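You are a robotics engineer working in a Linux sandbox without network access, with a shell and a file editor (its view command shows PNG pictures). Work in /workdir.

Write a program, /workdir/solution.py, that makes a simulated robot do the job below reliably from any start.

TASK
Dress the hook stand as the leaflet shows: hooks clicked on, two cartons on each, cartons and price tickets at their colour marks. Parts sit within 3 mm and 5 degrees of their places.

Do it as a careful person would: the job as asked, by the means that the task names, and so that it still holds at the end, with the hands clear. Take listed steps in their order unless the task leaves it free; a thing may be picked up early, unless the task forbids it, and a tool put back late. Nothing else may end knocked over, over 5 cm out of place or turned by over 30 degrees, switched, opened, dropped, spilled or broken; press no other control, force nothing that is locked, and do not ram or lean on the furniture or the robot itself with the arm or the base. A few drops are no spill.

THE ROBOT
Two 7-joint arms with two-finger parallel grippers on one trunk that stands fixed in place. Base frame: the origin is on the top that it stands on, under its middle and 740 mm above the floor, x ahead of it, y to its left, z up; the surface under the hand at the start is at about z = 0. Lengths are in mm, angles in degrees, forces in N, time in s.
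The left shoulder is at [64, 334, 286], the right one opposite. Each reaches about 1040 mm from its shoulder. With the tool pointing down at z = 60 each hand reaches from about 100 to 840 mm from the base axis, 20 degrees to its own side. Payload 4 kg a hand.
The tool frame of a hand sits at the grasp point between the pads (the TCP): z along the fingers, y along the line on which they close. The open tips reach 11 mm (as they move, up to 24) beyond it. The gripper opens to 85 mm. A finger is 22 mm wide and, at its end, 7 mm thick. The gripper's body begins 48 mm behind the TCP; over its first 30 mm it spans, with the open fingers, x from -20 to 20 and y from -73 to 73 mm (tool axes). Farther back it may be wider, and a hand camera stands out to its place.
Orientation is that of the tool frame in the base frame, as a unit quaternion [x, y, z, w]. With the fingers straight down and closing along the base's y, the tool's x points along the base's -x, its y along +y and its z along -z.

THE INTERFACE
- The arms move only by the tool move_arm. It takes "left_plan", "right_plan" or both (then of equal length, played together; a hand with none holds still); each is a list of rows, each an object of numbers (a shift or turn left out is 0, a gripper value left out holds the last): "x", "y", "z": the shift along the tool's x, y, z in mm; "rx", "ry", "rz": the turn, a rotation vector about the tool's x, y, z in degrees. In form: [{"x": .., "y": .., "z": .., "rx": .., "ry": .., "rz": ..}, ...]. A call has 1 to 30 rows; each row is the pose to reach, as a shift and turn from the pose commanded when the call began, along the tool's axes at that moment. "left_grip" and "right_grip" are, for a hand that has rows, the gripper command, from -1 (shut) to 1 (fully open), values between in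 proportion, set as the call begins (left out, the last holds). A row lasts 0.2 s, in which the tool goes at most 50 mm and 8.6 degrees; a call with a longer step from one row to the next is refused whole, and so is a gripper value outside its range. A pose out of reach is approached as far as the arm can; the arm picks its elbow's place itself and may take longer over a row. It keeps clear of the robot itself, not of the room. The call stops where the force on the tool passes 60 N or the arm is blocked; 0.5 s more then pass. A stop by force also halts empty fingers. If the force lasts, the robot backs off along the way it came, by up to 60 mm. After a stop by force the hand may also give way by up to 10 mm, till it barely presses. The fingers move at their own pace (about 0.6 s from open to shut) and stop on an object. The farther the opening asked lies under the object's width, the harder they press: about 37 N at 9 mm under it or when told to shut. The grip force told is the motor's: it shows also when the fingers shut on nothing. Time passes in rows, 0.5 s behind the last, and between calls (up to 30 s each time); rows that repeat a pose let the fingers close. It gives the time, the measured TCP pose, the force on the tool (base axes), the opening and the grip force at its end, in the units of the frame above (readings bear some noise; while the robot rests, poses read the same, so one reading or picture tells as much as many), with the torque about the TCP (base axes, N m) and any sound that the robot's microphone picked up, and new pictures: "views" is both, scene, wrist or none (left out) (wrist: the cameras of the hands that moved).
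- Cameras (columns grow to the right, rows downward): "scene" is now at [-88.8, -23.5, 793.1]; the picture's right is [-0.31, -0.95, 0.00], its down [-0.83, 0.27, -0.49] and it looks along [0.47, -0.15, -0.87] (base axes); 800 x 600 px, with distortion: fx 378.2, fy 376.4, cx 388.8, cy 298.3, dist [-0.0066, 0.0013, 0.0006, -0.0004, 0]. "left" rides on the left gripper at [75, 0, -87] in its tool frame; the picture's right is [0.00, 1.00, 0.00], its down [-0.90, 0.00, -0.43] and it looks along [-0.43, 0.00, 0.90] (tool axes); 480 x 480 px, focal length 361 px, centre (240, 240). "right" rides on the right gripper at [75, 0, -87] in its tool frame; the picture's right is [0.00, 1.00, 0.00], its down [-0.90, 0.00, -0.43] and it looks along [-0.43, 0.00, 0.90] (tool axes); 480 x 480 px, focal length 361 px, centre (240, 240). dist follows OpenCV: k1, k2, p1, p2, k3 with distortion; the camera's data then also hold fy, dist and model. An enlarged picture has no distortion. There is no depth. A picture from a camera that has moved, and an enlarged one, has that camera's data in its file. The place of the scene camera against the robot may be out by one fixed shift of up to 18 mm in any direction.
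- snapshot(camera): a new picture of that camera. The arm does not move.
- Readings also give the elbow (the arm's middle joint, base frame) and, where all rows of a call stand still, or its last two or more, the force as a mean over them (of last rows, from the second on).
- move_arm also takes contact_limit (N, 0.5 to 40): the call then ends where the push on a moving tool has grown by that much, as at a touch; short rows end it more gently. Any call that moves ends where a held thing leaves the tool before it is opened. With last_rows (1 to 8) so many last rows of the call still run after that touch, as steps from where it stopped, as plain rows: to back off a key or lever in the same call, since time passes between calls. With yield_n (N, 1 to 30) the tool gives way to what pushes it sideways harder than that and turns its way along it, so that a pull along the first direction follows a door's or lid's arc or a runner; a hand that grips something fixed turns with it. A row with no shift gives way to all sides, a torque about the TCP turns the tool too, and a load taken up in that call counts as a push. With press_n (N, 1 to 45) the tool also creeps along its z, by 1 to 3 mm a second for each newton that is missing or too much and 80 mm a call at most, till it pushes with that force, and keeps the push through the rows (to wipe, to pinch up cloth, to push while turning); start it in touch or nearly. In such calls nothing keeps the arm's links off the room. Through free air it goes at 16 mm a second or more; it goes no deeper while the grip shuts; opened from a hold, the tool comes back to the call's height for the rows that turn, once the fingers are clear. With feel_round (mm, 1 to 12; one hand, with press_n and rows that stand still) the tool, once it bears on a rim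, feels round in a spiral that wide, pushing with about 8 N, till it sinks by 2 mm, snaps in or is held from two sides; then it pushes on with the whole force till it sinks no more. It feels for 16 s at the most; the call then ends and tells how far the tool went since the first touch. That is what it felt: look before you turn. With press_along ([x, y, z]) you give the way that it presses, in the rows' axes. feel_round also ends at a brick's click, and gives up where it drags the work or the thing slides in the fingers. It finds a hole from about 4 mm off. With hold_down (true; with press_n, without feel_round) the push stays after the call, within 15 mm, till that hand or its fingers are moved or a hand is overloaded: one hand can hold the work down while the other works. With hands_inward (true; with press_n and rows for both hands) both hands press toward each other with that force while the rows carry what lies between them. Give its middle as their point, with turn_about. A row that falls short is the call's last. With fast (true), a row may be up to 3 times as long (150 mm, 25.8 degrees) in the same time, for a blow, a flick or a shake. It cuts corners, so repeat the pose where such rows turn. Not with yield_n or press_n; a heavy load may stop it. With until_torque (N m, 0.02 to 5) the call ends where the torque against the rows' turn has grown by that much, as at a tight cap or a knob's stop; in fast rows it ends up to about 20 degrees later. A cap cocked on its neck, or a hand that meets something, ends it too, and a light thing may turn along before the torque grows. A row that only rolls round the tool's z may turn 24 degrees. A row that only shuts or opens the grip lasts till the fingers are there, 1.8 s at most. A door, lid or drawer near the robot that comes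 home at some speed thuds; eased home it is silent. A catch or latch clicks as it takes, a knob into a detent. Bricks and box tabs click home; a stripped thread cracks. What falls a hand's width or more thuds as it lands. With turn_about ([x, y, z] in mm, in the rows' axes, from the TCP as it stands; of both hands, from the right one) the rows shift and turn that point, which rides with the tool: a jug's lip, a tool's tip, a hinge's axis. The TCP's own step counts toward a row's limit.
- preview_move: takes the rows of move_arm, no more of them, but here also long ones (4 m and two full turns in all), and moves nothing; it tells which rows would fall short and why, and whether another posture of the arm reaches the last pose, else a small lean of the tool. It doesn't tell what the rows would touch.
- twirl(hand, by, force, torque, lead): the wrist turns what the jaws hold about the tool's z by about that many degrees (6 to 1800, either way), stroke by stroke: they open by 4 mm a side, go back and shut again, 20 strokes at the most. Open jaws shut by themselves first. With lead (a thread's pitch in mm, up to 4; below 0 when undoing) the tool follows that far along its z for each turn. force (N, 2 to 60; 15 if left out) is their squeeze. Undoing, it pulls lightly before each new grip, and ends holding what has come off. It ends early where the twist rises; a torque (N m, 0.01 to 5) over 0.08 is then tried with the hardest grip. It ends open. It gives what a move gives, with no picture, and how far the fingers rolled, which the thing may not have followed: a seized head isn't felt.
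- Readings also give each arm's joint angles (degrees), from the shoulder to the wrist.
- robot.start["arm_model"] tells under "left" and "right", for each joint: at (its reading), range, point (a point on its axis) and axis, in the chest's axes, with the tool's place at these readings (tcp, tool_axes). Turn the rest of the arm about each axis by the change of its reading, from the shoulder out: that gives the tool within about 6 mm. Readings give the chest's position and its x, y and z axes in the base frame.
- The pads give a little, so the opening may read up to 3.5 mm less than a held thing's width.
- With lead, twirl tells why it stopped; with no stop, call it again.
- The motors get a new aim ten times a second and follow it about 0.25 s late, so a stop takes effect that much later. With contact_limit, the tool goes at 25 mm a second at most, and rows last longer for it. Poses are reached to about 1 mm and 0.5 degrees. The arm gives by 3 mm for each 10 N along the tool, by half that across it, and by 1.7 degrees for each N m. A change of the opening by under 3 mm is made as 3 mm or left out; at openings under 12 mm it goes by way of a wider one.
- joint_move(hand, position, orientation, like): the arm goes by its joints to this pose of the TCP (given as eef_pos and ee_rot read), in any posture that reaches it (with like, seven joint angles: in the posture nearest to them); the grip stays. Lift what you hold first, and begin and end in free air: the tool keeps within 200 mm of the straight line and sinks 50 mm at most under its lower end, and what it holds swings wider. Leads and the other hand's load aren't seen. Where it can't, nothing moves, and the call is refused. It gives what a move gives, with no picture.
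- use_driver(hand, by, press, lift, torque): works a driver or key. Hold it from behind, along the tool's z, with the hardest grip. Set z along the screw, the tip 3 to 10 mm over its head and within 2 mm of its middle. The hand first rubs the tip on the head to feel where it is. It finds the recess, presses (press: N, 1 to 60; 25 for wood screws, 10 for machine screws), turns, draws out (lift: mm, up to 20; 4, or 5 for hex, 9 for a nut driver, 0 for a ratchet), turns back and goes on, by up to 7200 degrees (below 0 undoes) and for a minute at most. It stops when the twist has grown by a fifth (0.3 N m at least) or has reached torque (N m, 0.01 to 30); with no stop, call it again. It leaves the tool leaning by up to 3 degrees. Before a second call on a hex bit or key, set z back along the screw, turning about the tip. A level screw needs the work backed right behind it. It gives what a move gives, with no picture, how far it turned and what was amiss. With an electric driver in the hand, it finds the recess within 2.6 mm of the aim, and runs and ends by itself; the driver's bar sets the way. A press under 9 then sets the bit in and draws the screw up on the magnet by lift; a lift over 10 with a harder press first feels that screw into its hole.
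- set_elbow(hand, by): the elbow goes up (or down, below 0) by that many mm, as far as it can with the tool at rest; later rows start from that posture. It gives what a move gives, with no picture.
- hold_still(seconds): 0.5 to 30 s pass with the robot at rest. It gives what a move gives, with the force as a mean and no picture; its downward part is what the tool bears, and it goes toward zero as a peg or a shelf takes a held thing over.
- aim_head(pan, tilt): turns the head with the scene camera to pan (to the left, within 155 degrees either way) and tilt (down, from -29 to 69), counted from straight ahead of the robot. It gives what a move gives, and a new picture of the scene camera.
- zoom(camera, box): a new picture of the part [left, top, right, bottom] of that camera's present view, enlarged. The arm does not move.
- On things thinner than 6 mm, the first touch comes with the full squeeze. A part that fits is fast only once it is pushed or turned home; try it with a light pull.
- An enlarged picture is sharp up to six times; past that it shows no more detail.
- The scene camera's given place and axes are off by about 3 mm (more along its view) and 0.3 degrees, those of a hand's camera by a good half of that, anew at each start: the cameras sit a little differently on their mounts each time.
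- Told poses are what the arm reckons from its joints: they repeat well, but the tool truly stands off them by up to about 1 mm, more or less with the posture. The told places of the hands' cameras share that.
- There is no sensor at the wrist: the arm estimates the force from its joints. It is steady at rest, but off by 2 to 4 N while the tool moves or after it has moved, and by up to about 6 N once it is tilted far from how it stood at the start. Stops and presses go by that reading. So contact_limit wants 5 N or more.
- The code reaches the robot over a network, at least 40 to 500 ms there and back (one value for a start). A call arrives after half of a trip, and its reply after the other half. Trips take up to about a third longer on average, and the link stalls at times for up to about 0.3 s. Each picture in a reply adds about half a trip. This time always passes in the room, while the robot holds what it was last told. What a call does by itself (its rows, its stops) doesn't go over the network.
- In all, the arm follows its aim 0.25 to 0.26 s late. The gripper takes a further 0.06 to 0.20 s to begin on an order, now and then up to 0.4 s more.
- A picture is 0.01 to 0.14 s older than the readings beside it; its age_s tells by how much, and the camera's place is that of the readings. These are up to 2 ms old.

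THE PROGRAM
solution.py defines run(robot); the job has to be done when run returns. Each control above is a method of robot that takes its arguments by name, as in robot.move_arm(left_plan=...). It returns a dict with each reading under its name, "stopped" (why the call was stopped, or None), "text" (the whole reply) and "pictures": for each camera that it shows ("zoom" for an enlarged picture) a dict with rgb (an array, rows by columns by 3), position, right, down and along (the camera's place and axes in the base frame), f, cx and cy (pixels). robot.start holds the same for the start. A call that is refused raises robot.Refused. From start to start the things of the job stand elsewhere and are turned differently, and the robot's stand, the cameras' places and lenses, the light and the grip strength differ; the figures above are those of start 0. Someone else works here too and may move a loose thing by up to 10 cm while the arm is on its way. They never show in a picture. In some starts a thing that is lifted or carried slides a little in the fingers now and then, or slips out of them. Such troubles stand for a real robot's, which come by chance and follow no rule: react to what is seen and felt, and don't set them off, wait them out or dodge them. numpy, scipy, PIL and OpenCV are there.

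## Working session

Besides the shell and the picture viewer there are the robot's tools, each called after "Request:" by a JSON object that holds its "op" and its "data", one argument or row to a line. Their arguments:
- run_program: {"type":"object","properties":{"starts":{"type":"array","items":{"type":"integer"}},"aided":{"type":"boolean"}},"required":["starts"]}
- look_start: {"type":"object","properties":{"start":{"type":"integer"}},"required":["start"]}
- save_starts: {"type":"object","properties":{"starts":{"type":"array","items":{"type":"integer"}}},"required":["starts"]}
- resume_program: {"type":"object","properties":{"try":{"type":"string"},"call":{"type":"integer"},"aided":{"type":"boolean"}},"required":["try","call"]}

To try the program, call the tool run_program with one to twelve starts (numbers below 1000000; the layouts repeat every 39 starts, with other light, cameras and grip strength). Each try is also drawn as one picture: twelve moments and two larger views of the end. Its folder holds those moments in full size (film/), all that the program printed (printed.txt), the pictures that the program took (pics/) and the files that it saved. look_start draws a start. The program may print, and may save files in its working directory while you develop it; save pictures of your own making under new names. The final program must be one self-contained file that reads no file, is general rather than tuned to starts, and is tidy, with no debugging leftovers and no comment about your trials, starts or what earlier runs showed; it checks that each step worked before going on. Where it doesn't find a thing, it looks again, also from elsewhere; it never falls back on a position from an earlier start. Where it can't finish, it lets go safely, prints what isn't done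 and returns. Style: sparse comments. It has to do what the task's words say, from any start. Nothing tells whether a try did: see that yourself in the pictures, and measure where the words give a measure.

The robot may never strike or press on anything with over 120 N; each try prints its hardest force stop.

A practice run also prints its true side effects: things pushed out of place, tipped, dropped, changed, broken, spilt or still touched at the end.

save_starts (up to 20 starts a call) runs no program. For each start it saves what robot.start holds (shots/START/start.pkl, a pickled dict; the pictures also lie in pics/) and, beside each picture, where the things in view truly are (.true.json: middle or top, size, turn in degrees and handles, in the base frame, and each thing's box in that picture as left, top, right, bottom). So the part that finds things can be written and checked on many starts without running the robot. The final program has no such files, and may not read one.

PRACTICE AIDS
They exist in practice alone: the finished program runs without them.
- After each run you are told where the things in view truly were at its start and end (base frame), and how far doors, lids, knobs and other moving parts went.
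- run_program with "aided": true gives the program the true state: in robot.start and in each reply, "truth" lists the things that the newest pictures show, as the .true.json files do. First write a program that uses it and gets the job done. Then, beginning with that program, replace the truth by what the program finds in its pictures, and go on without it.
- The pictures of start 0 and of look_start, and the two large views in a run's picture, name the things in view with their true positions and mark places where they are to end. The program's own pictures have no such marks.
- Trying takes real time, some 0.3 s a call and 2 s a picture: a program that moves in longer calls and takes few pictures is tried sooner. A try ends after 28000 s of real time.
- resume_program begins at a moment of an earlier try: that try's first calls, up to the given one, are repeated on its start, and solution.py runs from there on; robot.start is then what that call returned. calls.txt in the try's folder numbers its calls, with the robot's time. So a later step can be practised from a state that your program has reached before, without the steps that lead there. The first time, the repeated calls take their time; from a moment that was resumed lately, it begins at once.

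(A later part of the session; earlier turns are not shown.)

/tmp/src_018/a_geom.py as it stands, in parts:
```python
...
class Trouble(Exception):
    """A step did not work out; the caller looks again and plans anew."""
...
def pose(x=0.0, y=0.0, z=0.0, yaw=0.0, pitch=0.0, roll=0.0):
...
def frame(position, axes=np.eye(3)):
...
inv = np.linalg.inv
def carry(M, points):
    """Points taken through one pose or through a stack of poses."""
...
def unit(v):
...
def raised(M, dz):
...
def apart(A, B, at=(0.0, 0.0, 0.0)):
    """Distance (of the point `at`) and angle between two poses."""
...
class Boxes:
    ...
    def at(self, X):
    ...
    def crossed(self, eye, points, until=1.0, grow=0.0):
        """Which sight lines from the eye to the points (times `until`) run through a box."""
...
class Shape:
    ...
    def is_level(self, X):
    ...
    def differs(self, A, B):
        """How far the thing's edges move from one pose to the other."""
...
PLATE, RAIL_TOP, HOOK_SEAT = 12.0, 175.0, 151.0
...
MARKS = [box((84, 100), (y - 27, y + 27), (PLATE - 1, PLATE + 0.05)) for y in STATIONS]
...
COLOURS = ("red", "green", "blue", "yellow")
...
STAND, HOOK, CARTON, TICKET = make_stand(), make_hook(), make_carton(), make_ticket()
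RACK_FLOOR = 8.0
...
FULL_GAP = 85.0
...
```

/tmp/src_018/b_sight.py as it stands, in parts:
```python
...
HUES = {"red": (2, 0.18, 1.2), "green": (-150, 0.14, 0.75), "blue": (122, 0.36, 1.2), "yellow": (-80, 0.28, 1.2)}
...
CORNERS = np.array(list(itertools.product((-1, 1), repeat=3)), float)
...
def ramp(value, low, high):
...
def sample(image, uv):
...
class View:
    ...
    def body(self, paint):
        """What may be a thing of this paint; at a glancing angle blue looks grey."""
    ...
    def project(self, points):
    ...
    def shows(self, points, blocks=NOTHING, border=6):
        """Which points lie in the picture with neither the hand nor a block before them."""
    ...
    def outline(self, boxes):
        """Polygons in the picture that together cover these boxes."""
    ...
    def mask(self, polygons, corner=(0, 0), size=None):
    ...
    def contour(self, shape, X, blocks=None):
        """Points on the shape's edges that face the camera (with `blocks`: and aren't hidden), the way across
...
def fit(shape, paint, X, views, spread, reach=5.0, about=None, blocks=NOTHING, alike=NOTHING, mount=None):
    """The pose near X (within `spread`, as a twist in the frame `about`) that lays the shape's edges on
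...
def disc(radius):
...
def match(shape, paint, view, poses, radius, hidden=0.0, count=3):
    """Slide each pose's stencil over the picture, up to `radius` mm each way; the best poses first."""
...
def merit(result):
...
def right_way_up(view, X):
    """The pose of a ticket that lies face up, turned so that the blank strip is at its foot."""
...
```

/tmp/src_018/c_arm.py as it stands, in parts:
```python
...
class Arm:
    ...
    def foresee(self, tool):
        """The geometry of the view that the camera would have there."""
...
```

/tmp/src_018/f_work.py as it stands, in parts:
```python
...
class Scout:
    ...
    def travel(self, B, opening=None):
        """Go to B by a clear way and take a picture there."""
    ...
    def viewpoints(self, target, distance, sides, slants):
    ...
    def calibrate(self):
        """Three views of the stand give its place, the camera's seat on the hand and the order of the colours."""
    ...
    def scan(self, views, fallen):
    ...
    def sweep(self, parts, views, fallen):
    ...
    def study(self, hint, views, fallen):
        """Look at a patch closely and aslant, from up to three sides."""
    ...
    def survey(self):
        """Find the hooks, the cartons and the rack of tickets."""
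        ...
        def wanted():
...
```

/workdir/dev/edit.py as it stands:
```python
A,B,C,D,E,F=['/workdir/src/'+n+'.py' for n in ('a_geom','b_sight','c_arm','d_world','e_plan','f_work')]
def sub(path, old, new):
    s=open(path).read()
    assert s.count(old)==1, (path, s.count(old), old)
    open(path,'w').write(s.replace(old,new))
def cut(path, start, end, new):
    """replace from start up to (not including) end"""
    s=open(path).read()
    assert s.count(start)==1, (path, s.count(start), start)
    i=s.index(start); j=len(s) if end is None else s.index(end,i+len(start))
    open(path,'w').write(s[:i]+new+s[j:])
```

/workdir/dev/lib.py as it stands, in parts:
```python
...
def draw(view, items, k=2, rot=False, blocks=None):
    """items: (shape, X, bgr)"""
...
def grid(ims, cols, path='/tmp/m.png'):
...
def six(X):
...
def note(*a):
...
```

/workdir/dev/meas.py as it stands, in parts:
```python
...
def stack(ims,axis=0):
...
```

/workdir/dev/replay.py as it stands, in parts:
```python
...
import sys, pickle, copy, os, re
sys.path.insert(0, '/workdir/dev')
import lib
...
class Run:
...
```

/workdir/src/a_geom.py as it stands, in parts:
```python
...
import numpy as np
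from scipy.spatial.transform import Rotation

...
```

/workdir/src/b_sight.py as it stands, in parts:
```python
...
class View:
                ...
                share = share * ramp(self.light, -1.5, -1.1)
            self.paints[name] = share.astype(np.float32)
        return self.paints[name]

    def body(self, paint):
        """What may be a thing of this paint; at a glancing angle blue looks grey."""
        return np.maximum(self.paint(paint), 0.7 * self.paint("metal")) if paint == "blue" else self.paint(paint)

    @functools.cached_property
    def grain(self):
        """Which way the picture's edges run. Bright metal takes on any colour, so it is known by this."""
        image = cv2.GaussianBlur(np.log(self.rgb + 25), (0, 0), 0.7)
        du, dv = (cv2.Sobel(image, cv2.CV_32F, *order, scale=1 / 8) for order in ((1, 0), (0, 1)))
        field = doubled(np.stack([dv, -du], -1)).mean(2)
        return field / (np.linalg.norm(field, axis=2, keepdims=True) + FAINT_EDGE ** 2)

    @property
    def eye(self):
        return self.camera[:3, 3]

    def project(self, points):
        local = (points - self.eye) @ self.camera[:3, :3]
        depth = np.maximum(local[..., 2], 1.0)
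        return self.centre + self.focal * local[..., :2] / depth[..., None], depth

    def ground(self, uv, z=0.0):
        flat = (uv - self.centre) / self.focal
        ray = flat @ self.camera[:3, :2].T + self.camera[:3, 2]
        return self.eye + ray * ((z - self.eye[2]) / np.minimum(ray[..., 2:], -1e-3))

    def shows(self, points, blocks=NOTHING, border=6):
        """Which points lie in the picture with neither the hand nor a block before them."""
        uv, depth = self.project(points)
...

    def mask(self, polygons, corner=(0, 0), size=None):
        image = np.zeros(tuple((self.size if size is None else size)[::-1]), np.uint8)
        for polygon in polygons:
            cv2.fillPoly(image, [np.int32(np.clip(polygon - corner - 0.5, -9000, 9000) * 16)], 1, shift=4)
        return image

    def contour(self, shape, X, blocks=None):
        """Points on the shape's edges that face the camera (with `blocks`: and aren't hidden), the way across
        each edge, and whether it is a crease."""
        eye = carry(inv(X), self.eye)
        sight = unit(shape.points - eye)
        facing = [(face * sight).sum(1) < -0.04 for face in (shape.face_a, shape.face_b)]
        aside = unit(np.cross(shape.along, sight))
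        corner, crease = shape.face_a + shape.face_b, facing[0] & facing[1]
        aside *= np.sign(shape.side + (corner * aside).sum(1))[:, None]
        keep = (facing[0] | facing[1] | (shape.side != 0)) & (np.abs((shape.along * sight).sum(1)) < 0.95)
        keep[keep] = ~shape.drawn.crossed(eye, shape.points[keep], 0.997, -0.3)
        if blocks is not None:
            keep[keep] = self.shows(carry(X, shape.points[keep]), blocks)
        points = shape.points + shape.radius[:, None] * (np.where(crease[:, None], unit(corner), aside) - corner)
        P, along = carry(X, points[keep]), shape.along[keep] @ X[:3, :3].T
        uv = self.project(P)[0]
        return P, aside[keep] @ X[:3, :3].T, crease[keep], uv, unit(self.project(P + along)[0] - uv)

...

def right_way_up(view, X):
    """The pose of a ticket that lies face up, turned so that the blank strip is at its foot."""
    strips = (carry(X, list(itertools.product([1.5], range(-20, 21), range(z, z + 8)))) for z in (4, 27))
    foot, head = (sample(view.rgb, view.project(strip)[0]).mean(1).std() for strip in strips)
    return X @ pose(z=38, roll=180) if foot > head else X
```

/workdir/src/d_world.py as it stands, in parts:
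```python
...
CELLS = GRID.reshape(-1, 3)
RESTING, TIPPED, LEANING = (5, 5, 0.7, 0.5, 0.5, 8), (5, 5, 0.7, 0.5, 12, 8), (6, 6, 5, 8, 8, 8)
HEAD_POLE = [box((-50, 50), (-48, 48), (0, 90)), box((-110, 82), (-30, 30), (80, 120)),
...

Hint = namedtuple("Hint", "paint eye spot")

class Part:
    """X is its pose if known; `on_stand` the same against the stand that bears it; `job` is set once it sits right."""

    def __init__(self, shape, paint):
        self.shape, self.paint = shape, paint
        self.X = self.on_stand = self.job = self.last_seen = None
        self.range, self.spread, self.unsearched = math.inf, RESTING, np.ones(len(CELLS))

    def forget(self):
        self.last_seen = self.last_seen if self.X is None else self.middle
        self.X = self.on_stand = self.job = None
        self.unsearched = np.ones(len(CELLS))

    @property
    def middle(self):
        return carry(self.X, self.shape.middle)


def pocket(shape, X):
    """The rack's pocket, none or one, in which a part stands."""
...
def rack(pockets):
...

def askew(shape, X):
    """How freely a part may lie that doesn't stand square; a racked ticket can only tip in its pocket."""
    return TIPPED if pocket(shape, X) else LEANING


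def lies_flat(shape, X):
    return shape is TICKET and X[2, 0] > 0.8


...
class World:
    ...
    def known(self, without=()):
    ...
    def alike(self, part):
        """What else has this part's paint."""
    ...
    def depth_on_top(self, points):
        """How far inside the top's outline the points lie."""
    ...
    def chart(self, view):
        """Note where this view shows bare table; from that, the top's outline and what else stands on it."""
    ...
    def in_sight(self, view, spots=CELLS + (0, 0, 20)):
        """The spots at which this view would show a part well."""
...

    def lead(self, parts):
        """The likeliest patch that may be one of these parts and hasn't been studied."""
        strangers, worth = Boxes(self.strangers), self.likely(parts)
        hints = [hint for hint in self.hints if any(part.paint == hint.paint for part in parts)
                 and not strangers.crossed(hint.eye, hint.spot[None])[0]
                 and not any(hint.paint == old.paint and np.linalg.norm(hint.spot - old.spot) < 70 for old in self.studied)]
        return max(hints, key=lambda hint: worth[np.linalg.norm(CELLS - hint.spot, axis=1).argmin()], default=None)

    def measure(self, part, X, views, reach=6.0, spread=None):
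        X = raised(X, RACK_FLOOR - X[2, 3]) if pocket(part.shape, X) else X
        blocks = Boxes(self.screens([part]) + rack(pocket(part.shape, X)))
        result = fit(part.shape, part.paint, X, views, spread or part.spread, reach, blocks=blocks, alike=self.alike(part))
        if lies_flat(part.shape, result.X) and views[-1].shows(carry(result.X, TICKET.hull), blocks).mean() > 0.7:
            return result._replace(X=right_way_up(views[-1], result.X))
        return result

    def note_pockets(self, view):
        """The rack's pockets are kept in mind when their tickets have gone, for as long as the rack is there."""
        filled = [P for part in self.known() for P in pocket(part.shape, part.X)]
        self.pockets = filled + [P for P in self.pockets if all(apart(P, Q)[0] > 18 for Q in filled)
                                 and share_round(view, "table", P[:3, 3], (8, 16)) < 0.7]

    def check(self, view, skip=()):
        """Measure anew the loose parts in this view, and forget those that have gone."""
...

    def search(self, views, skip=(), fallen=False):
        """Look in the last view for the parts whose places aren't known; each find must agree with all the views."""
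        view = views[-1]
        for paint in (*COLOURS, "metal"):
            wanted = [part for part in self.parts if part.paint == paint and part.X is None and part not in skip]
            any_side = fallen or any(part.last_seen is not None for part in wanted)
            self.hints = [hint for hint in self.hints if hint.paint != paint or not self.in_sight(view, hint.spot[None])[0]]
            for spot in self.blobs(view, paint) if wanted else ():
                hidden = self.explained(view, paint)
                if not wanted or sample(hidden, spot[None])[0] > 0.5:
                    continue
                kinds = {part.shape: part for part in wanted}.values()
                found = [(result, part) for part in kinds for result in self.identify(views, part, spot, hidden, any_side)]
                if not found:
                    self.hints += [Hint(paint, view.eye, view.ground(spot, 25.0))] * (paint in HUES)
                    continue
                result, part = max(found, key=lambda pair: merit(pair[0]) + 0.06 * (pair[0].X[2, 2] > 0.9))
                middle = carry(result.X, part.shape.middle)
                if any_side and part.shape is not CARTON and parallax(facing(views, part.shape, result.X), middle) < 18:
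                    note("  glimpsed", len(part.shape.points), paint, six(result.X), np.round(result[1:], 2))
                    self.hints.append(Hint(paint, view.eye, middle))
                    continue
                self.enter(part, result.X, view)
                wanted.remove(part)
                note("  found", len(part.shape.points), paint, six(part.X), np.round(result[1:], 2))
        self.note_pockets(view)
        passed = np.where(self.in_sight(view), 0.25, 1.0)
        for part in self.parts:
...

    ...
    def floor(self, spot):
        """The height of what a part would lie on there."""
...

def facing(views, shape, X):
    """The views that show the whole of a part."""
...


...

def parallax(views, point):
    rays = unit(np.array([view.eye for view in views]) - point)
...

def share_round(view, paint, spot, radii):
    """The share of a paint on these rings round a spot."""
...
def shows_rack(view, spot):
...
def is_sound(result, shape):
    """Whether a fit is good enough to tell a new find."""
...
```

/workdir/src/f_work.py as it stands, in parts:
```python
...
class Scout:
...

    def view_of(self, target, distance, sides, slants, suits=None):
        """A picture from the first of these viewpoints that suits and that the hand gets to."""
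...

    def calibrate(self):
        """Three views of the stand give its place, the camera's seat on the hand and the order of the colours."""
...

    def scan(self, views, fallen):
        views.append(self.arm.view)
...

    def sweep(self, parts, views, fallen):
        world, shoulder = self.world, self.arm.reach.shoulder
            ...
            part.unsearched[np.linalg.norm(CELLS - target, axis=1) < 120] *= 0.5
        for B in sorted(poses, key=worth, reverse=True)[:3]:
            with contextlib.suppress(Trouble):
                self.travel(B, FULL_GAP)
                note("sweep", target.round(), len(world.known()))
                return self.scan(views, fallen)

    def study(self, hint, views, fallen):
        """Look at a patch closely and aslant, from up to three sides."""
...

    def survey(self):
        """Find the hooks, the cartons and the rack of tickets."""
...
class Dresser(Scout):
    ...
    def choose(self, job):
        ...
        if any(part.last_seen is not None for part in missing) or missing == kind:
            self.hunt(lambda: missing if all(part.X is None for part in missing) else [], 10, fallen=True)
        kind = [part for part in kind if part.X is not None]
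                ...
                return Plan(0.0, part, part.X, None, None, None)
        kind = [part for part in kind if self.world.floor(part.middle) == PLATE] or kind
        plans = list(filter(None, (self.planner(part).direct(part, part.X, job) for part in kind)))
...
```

View /tmp/m.png

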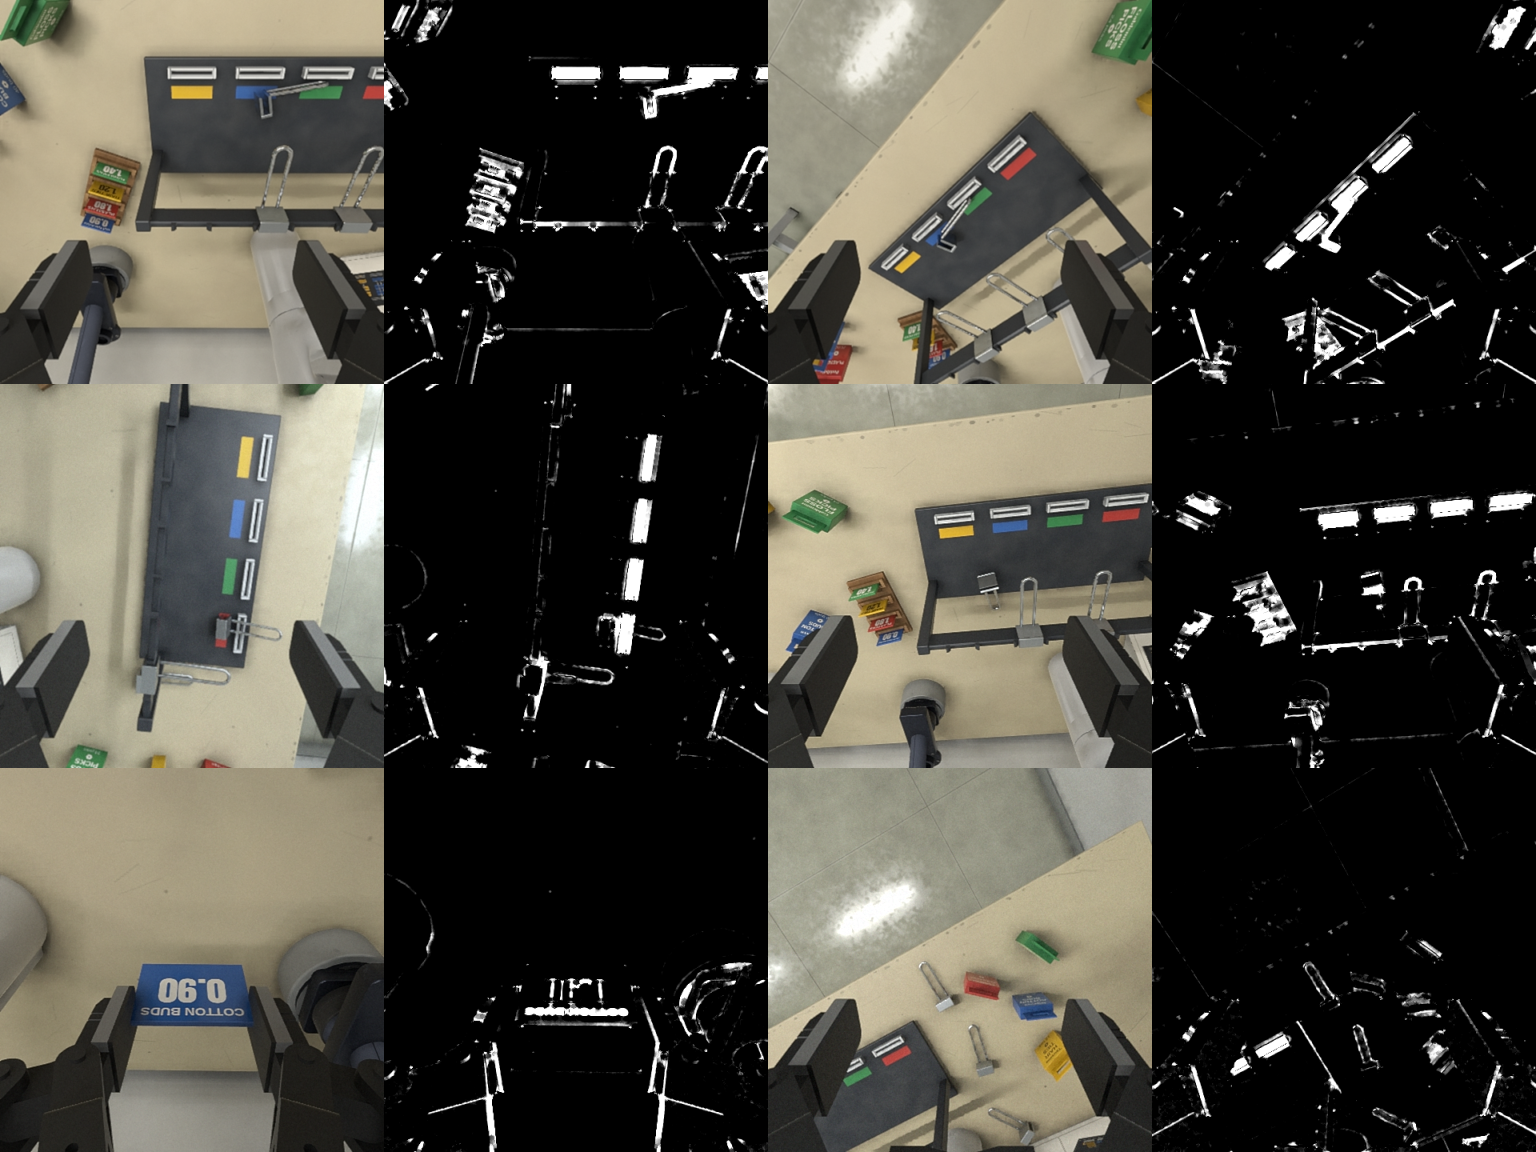

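```bash
cd /workdir && cat > /tmp/e19.py <<'EOF'
import sys; sys.path.insert(0,'/workdir/dev')
from edit import *
sub(A,'from scipy.spatial.transform import Rotation','from scipy import ndimage\nfrom scipy.spatial.transform import Rotation')
sub(B,'''    @property
    def eye(self):''','''    @functools.cached_property
    def fine(self):
        """Fine structure, such as wire; a plain edge between two faces doesn't count."""
        image = cv2.GaussianBlur(np.log(self.rgb + 25), (0, 0), 0.7)
        depth = (cv2.morphologyEx(image, cv2.MORPH_CLOSE, disc(3)) - cv2.morphologyEx(image, cv2.MORPH_OPEN, disc(3))).max(2)
        return np.float32(ramp(depth - 2 * np.median(depth), 0.02, 0.09))

    @functools.cached_property
    def fingers(self):
        image = np.zeros(self.light.shape, np.uint8)
        for (u, v), depth, radius in zip(*self.project(self.hand[:, :3]), self.hand[:, 3]):
            if depth > 20:
                cv2.circle(image, (round(u), round(v)), round(self.focal[0] * (radius + 2.5) / depth), 1, -1)
        return image

    @property
    def eye(self):''')
cut(B,'def right_way_up(',None,'''def right_way_up(view, X):
    """A ticket's pose, turned so that the blank strip is at its foot."""
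    face = math.copysign(1.5, carry(inv(X), view.eye)[0])
    strips = (carry(X, list(itertools.product([face], range(-20, 21), range(z, z + 8)))) for z in (4, 27))
    foot, head = (sample(view.rgb, view.project(strip)[0]).mean(1).std() for strip in strips)
    return X @ pose(z=38, roll=180) if foot > head else X


CUBE = 3.0
CUBES = np.stack(np.mgrid[-40:41, -40:41, 0:75], -1) * CUBE


def nestle(shape, cloud, corner, centre, count=5):
    """The poses, in any turn, in which the shape takes up most of a cloud of cubes round its centre."""
    chance, middle = np.random.default_rng(0), shape.hull.mean(0)

    def scores(turns, places, field):
        points = (shape.hull - middle) @ np.swapaxes(turns.as_matrix(), 1, 2) + places[:, None]
        return ndimage.map_coordinates(field, ((points - corner) / CUBE).T, order=1, cval=-1.0).mean(0)

    turns = Rotation.from_quat(chance.normal(size=(6000, 4)))
    places = centre + chance.normal(0, 8, (6000, 3))
    fields = {size: ndimage.gaussian_filter(ndimage.maximum_filter(cloud, size), size / 3) for size in (1, 3, 5)}
    kept = np.argsort(-scores(turns, places, fields[5]))[:50]
    for size, step in [(5, 10), (5, 7), (3, 7), (3, 5), (3, 4), (3, 3), (1, 3), (1, 2), (1, 2), (1, 1.5), (1, 1)]:
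        kept = np.repeat(kept, 40)
        change = chance.normal(0, step, (len(kept), 6)) * (np.arange(len(kept)) % 40 > 0)[:, None]
        turns, places = Rotation.from_rotvec(1.5 * change[:, 3:], degrees=True) * turns[kept], places[kept] + change[:, :3] / 2
        score = scores(turns, places, fields[size])
        kept = score.reshape(-1, 40).argmax(1) + np.arange(0, len(kept), 40)
    best = []
    for i in sorted(kept, key=lambda i: -score[i]):
        X = frame(places[i], turns[i].as_matrix()) @ frame(-middle)
        if len(best) < count and all(shape.differs(X, other) > 9 for _, other in best):
            best.append((score[i], X))
    return best
''')
cut(D,'    def search(self','def facing(','''    def search(self, views, skip=()):
        """Look in the last view for the parts whose places aren't known. One that hasn't been seen before
        stands upright, and must agree with all the views; any other patch is noted, to be studied."""
        view = views[-1]
        for paint in (*COLOURS, "metal"):
            self.hints = [hint for hint in self.hints if hint.paint != paint or not self.in_sight(view, hint.spot[None])[0]]
            for spot, size in self.blobs(view, paint) if self.missing(paint, skip) else ():
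                hidden = self.explained(view, paint)
                if sample(hidden, spot[None])[0] > 0.5:
                    continue
                kinds = {part.shape: part for part in self.missing(paint, skip) if part.last_seen is None}.values()
                found = [(result, part) for part in kinds for result in self.identify(views, part, spot, hidden)]
                if found:
                    result, part = max(found, key=lambda pair: merit(pair[0]))
                    self.enter(part, result.X, view, askew(part.shape, result.X))
                    note("  found", len(part.shape.points), paint, six(part.X), np.round(result[1:], 2))
                else:
                    self.hints.append(Hint(paint, view, view.ground(spot, 20.0), size))
        self.note_pockets(view)
        passed = np.where(self.in_sight(view), 0.25, 1.0)
        for part in self.parts:
            part.unsearched *= passed

    def missing(self, paint, skip=()):
        return [part for part in self.parts if part.paint == paint and part.X is None and part not in skip]

    def enter(self, part, X, view, spread):
        part.X, part.range, part.spread = X, np.linalg.norm(carry(X, part.shape.middle) - view.eye), spread
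        self.hints = [hint for hint in self.hints if hint.paint != part.paint
                      or not Boxes(part.shape.solid.at(X)).crossed(hint.view.eye, hint.spot[None], 2.0, 8.0)[0]]

    def explained(self, view, paint):
        """The pixels where known things may show this paint."""
        boxes = [b for part in self.known() if paint in ("metal", part.paint) for b in part.shape.solid.at(part.X)]
        if paint in HUES:
            return view.mask(view.outline(boxes + Boxes(MARKS).at(self.stand)), grow=3).astype(np.float32)
        rows, columns = np.mgrid[2:view.size[1]:4, 2:view.size[0]:4]
        ground = view.ground(np.stack([columns.ravel(), rows.ravel()], 1))
        beyond = (self.depth_on_top(ground) < 12) | Boxes(self.robot + self.own_base).crossed(view.eye, ground)
        beyond = cv2.resize(np.uint8(beyond.reshape(rows.shape)), tuple(view.size), interpolation=cv2.INTER_NEAREST)
        return np.float32(view.mask(view.outline(boxes + STAND.solid.at(self.stand)[1:]), grow=2) | beyond | view.fingers)

    def shown(self, view, paint):
        """The pixels that show this paint with nothing known to account for it."""
        if paint in HUES:
            return cv2.morphologyEx(view.paint(paint), cv2.MORPH_CLOSE, disc(4)) * (1 - self.explained(view, paint))
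        plate = view.mask(view.outline(STAND.solid.at(self.stand)[:1]), grow=2)
        marks = view.mask(view.outline(Boxes(MARKS).at(self.stand)), grow=3)
        painted = sum(view.paint(colour) for colour in COLOURS).clip(0, 1)
        dark = np.median(view.light[plate > 0]) if plate.any() else 0.0
        silver = view.paint("metal") * np.where(plate, ramp(view.light - dark, 0.35, 0.55), 1.0)
        fine = view.fine * (1 - view.mask(view.outline(rack(self.pockets)), grow=3))
        return np.float32(np.maximum(fine, silver) * (1 - cv2.dilate(painted, disc(4)) * (1 - marks)) * (1 - self.explained(view, paint)))

    def blobs(self, view, paint):
        """Patches that could be a part of this paint: their middles and sizes (up to 1), the plainest first."""
        shown = self.shown(view, paint)
        if paint == "metal":
            scale = view.focal[0] / view.eye[2]
            density = cv2.GaussianBlur(shown, (0, 0), 17 * scale)
            peaks = (density == cv2.dilate(density, np.ones((int(50 * scale),) * 2))) & (density > 0.06)
            middles, sizes = np.argwhere(peaks)[:, ::-1] + 0.5, np.minimum(density[peaks] / 0.3, 1)
            spots = view.ground(middles, 12.0)
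        else:
            _, _, stats, middles = cv2.connectedComponentsWithStats(np.uint8(shown > 0.5))
            middles = middles[1:] + 0.5
            spots = view.ground(middles, 25.0)
            area = stats[1:, cv2.CC_STAT_AREA] * (view.project(spots)[1] / view.focal[0]) ** 2
            sizes = np.minimum(area / 900, 1) * (area > 100) * (area < 16000)
        distance = np.linalg.norm(spots - view.eye, axis=1)
        worth = sizes * (distance < 650) * (self.depth_on_top(spots) > -30) / distance ** 2
        worth *= np.where(view.shows(spots, border=30), 1, 0.1)
        ranked = (i for i in np.argsort(-worth) if worth[i] > 0)
        return [(middles[i], sizes[i]) for i in ranked
                if self.on_plate(spots[i], 60) or share_round(view, "table", spots[i], (50, 65)) > 0.2][:8]

    def on_plate(self, points, margin=0.0):
        return np.all(np.abs(carry(inv(self.stand), points)[..., :2] - (50, 0)) < np.array([85, 190]) + margin, axis=-1)

    def identify(self, views, part, spot, hidden):
        """Upright poses in which the part may be the patch at this spot of the last view."""
        view, shape = views[-1], part.shape
        rest = pose(z=RACK_FLOOR) if shape is TICKET else shape.rests[0]
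        x, y, z = view.ground(spot, carry(rest, shape.middle)[2])
        if shape is TICKET and share_round(view, "wood", (x, y, z), (12, 24, 34)) < 0.1:
            return
        poses = [pose(x, y, 0, yaw) @ rest for yaw in range(0, 360 // len(shape.twins), 6 if shape is HOOK else 12)]
        for score, X in match(shape, part.paint, view, poses, 38, hidden, 4):
            if score < 0.35:
                continue
            X = self.measure(part, X, [view], 3.0 if shape is HOOK else 6.0, RESTING).X
            near = [v for v in views if np.linalg.norm(v.eye - X[:3, 3]) < 620]
            if any(v.shows(carry(X, shape.hull)).mean() > 0.85 for v in near):
                result = self.measure(part, X, near, 4.0, RESTING)
                if shape is TICKET and result.support < 0.85:
                    other = self.measure(part, X, near, 6.0, TIPPED)
                    result = other if merit(other) > merit(result) + 0.08 else result
                if is_sound(result, shape) and (shape is not TICKET or shows_rack(view, result.X[:3, 3])):
                    yield result

    def carve(self, views, paint, spot):
        """A cloud of cubes round a spot, each with the views' votes for and against this paint;
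        its corner, and the middle and size (in cubes) of its thickest lump."""
        cubes, cloud = CUBES + (*spot[:2], 0), 0.0
        screens = [b for part in self.known() for b in part.shape.solid.at(part.X)] + STAND.solid.at(self.stand)[1:]
        for view in views:
            shown = cv2.dilate(self.shown(view, paint), disc(1))
            unclear = np.max([shown, self.explained(view, paint), view.fingers, view.mask(view.outline(screens))], axis=0)
            unclear = np.maximum(unclear, view.body(paint)) if paint in HUES else unclear
            cloud = cloud + sample(np.float32(shown - 1.5 * (1 - unclear)), view.project(cubes)[0]) / len(views)
        cloud[self.on_plate(cubes) & (cubes[..., 2] < PLATE - 1)] = -1
        solid = np.float32(cloud > max(0.45, 1.6 / len(views)))
        peak = cubes[np.unravel_index(ndimage.gaussian_filter(solid, 5).argmax(), solid.shape)]
        lump = cubes[(solid > 0) & (np.linalg.norm(cubes - peak, axis=-1) < 75)]
        return cloud, cubes[0, 0, 0], lump.mean(0) if len(lump) else spot, len(lump)

    def make_out(self, views, paint, cloud, corner, centre):
        """Enter the missing part that this lump is, however it lies."""
        found = []
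        for part in {part.shape: part for part in sorted(self.missing(paint), key=lambda p: p.last_seen is not None)}.values():
            for score, X in nestle(part.shape, cloud, corner, centre):
                if score > 0.2:
                    result = self.measure(part, X, views, 5.0, LEANING)
                    result = self.measure(part, result.X, views, 3.0, LEANING)
                    note("  try", len(part.shape.points), round(score, 2), six(X), six(result.X), np.round(result[1:], 2))
                    found += [(merit(result) + 0.3 * score + 0.3 * (part.shape is CARTON), result.X, part)] * is_sound(result, part.shape)
        if found:
            _, X, part = max(found, key=lambda item: item[0])
            X = max((X @ twin for twin in part.shape.twins), key=lambda Y: Y[2, 0])
            if part.shape is TICKET:
                screens = Boxes(self.screens())
                X = right_way_up(max(views, key=lambda v: face_on(v, X) * v.shows(carry(X, TICKET.inner), screens).mean() ** 2), X)
            self.enter(part, X, views[-1], STUDIED)
            note("  made out", len(part.shape.points), paint, six(part.X))
        return bool(found)


''')
cut(D,'def facing(','def parallax(','''def face_on(view, X):
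    return abs(unit(carry(inv(X), view.eye) - TICKET.middle)[0])


def shows_face(view, shape, X):
    """A ticket can't be measured edge on."""
    return shape is not TICKET or face_on(view, X) > 0.25


''')
cut(D,'def askew(','def lies_flat(','''def askew(shape, X):
    """How freely an upright part may have moved; a racked ticket can tip in its pocket."""
    return RESTING if shape.is_level(X) else TIPPED


''')
sub(D,'Hint = namedtuple("Hint", "paint eye spot")','Hint = namedtuple("Hint", "paint view spot size")')
sub(D,'RESTING, TIPPED, LEANING = (5, 5, 0.7, 0.5, 0.5, 8), (5, 5, 0.7, 0.5, 12, 8), (6, 6, 5, 8, 8, 8)',
 'RESTING, TIPPED = (5, 5, 0.7, 0.5, 0.5, 8), (5, 5, 0.7, 0.5, 12, 8)\nLEANING, STUDIED = (6, 6, 5, 8, 8, 8), (1.5, 1.5, 0.7, 1, 1, 2)')
cut(D,'    def lead(self','    def note_pockets(','''    def lead(self, parts):
        """The likeliest patch that may be one of these parts and hasn't been studied."""
        strangers, likely = Boxes(self.strangers), self.likely(parts)

        def worth(hint):
            there = likely[np.linalg.norm(CELLS - hint.spot, axis=1) < 60].max(initial=0.0)
            return hint.size * there * (0.1 if strangers.crossed(hint.view.eye, hint.spot[None])[0] else 1)

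        hints = [hint for hint in self.hints if any(part.paint == hint.paint for part in parts)
                 and not any(hint.paint == old.paint and np.linalg.norm(hint.spot - old.spot) < 70 for old in self.studied)]
        return max((hint for hint in hints if worth(hint) > 0.02 * likely.max()), key=worth, default=None)

    def measure(self, part, X, views, reach=6.0, spread=None):
        X = raised(X, RACK_FLOOR - X[2, 3]) if pocket(part.shape, X) and spread != LEANING else X
        blocks = Boxes(self.screens([part]) + rack(pocket(part.shape, X)))
        return fit(part.shape, part.paint, X, views, spread or part.spread, reach, blocks=blocks, alike=self.alike(part))

''')
cut(B,'    def mask(self','    def contour(','''    def mask(self, polygons, corner=(0, 0), size=None, grow=0):
        image = np.zeros(tuple((self.size if size is None else size)[::-1]), np.uint8)
        for polygon in polygons:
            cv2.fillPoly(image, [np.int32(np.clip(polygon - corner - 0.5, -9000, 9000) * 16)], 1, shift=4)
        return cv2.dilate(image, np.ones((2 * grow + 1,) * 2))

''')
cut(F,'    def scan(self','    def sweep(','''    def scan(self, views):
        views.append(self.arm.view)
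        self.world.check(views[-1])
        self.world.search(views[-6:])
        self.world.chart(views[-1])

    def hunt(self, wanted, limit, views=()):
        """While `wanted()` lists parts, study what may be one of them, or else look over the likeliest places."""
        views, self.world.studied = list(views), []
        for _ in range(limit):
            parts = wanted()
            if not parts:
                break
            hint = self.world.lead(parts)
            if hint is None:
                self.sweep(parts, views)
            else:
                self.study(hint, views)

''')
sub(F,'def sweep(self, parts, views, fallen):','def sweep(self, parts, views):')
sub(F,'return self.scan(views, fallen)','return self.scan(views)')
cut(F,'    def study(self','    def survey(','''    def study(self, hint, views):
        """Look at a patch closely and aslant from several sides, until it is made out or proves to be nothing."""
        world, spot, close, count = self.world, hint.spot, [], len(self.world.missing(hint.paint))
        screens = Boxes(world.screens())
        world.studied.append(hint)

        def worth(tool):
            view = self.arm.foresee(tool)
            clear = view.shows(spot + CORNERS * (20, 20, 10), screens).mean()
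            return clear * min(55, *(parallax([view, old], spot) for old in close), 99) - apart(tool, self.arm.tool)[1] / 20

        for _ in range(5):
            poses = sorted(self.viewpoints(spot, 330, range(0, 360, 30), (45, 30, 10, -20, -40, 60)), key=worth, reverse=True)
            if not self.go_to_any(poses[:4]):
                return
            close.append(self.arm.view)
            self.scan(views)
            if len(world.missing(hint.paint)) < count:
                return
            cloud, corner, spot, size = world.carve(close + [hint.view] * (len(close) < 2), hint.paint, spot)
            note("study", hint.paint, spot.round(), size)
            if size < 15 or len(close) > 2 and world.make_out(close, hint.paint, cloud, corner, spot):
                return

''')
sub(F,'''        for B in sorted(poses, key=worth, reverse=True)[:3]:
            with contextlib.suppress(Trouble):
                self.travel(B, FULL_GAP)
                note("sweep", target.round(), len(world.known()))
                return self.scan(views)
''','''        if self.go_to_any(sorted(poses, key=worth, reverse=True)[:3]):
            note("sweep", target.round(), len(world.known()))
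            self.scan(views)
''')
cut(F,'    def view_of(self','    def calibrate(','''    def go_to_any(self, poses):
        for B in poses:
            with contextlib.suppress(Trouble):
                return self.travel(B, None if self.load else FULL_GAP)
        return None

    def view_of(self, target, distance, sides, slants, suits=lambda tool: True):
        """A picture from the first of these viewpoints that suits and that the hand gets to."""
        if self.go_to_any(filter(suits, self.viewpoints(target, distance, sides, slants))) is None:
            raise Trouble("there is no place to look from")
        return self.arm.view

''')
sub(F,'else [], 10, fallen=True)','else [], 10)')
sub(F,'if self.world.floor(part.middle) == PLATE]','if self.world.on_plate(part.middle)]')
EOF
python3 /tmp/e19.py && cat > /tmp/t10.py <<'EOF'
import sys,time; sys.path.insert(0,'/workdir/dev')
from replay import *
import lib, warnings; warnings.simplefilter('ignore')
lib.NOTES=True
def tn(r,t): return [i for i,x in enumerate(r.log) if 'refused' not in x[2]][t]
cases=[('018_start0',84,190,'metal',(346,-302,25)),('018_start7',43,156,'metal',(431,-366,42)),('017_start13',85,92,'metal',(290,-165,30)),('017_start13',98,103,'metal',(177,-50,20)),
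       ('018_start1',108,162,'yellow',(280,-680,11)),('017_start11',141,185,'red',(0,0,0))]
ims=[]
for run,t0,t1,paint,spot in cases[:int(sys.argv[1])]:
    r=Run(run); spot=np.array(spot,float)
    ns=[n for n in sorted(r.snap) if tn(r,t0)<=n<=tn(r,min(t1,len([x for x in r.log if 'refused' not in x[2]])-1))]
    vs=[r.view(n) for n in ns]; vs=[v for v in vs if v.shows(spot[None],border=50)[0] and np.linalg.norm(v.eye-spot)<520 and v.d['gap']>40]
    vs.sort(key=lambda v:np.linalg.norm(v.eye-spot)); use=[]
    for v in vs:
        if len(use)<4 and all(parallax([v,o],spot)>20 for o in use): use.append(v)
    n=[n for n in ns if r.snap[n] is use[0].d][0]; W=r.world(n)
    for p in W.known():
        if np.linalg.norm(p.middle-spot)<45 and p.paint==paint or p.shape is HOOK and abs(p.X[2,1])>.5: p.forget()
    W.note_pockets(use[0])
    t=time.time(); cloud,corner,c,size=W.carve(use,paint,spot+(20,-15,0)); t1=time.time()-t
    print('##',run,[round(np.linalg.norm(v.eye-spot)) for v in use],c.round(),size,round(t1,1))
    before=W.known(); W.make_out(use,paint,cloud,corner,c); print('time',round(time.time()-t,1)); new=[p for p in W.known() if p not in before]
    row=[]
    for v in use:
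        im=draw(v,[(p.shape,p.X,(255,0,255)) for p in new],2); x,y=(v.project(spot)[0]*2).astype(int); row.append(np.pad(im,((200,200),(200,200),(0,0)))[y+75:y+325,x+75:x+325])
    for p in new: p.X=None
    v=use[0]; im=cv2.resize(np.uint8(np.dstack([W.shown(v,paint),W.shown(v,paint),W.explained(v,paint)*.4+W.shown(v,paint)]).clip(0,1)*255),None,fx=2,fy=2); x,y=(v.project(spot)[0]*2).astype(int)
    row+= [row[0]*0]*(4-len(row))+[np.pad(im,((200,200),(200,200),(0,0)))[y+75:y+325,x+75:x+325]]; ims+=row
grid(ims,5)
EOF
python3 /tmp/t10.py 5 2>&1 | cut -c1-200
```

```text
## 018_start0 [295, 351, 353, 417] [ 358. -291.   31.] 1872 0.3
  try 284 0.43 [349.7, -263.7, 28.1, -74.0, 2.3, 88.1] [350.2, -262.3, 27.4, -73.9, 2.0, 90.6] [  0.75 595.     0.53]
  try 284 0.43 [344.1, -269.0, 31.1, -80.5, 3.8, -101.4] [347.2, -267.0, 25.7, -82.9, -0.0, -90.9] [  0.7  567.     0.22]
Traceback (most recent call last):
  File "/tmp/t10.py", line 22, in <module>
    before=W.known(); W.make_out(use,paint,cloud,corner,c); print('time',round(time.time()-t,1)); new=[p for p in W.known() if p not in before]
                      ~~~~~~~~~~^^^^^^^^^^^^^^^^^^^^^^^^^^
  File "/workdir/src/d_world.py", line 327, in make_out
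    found += [(merit(result) + 0.3 * score + 0.3 * (part.shape is CARTON), result.X, part)] * is_sound(result, part.shape)
             ~~~~~~~~~~~~~~~~~~~~~~~~~~~~~~~~~~~~~~~~~~~~~~~~~~~~~~~~~~~~~~~~~~~~~~~~~~~~~~~^~~~~~~~~~~~~~~~~~~~~~~~~~~~~~
TypeError: can't multiply sequence by non-int of type 'numpy.bool'
```

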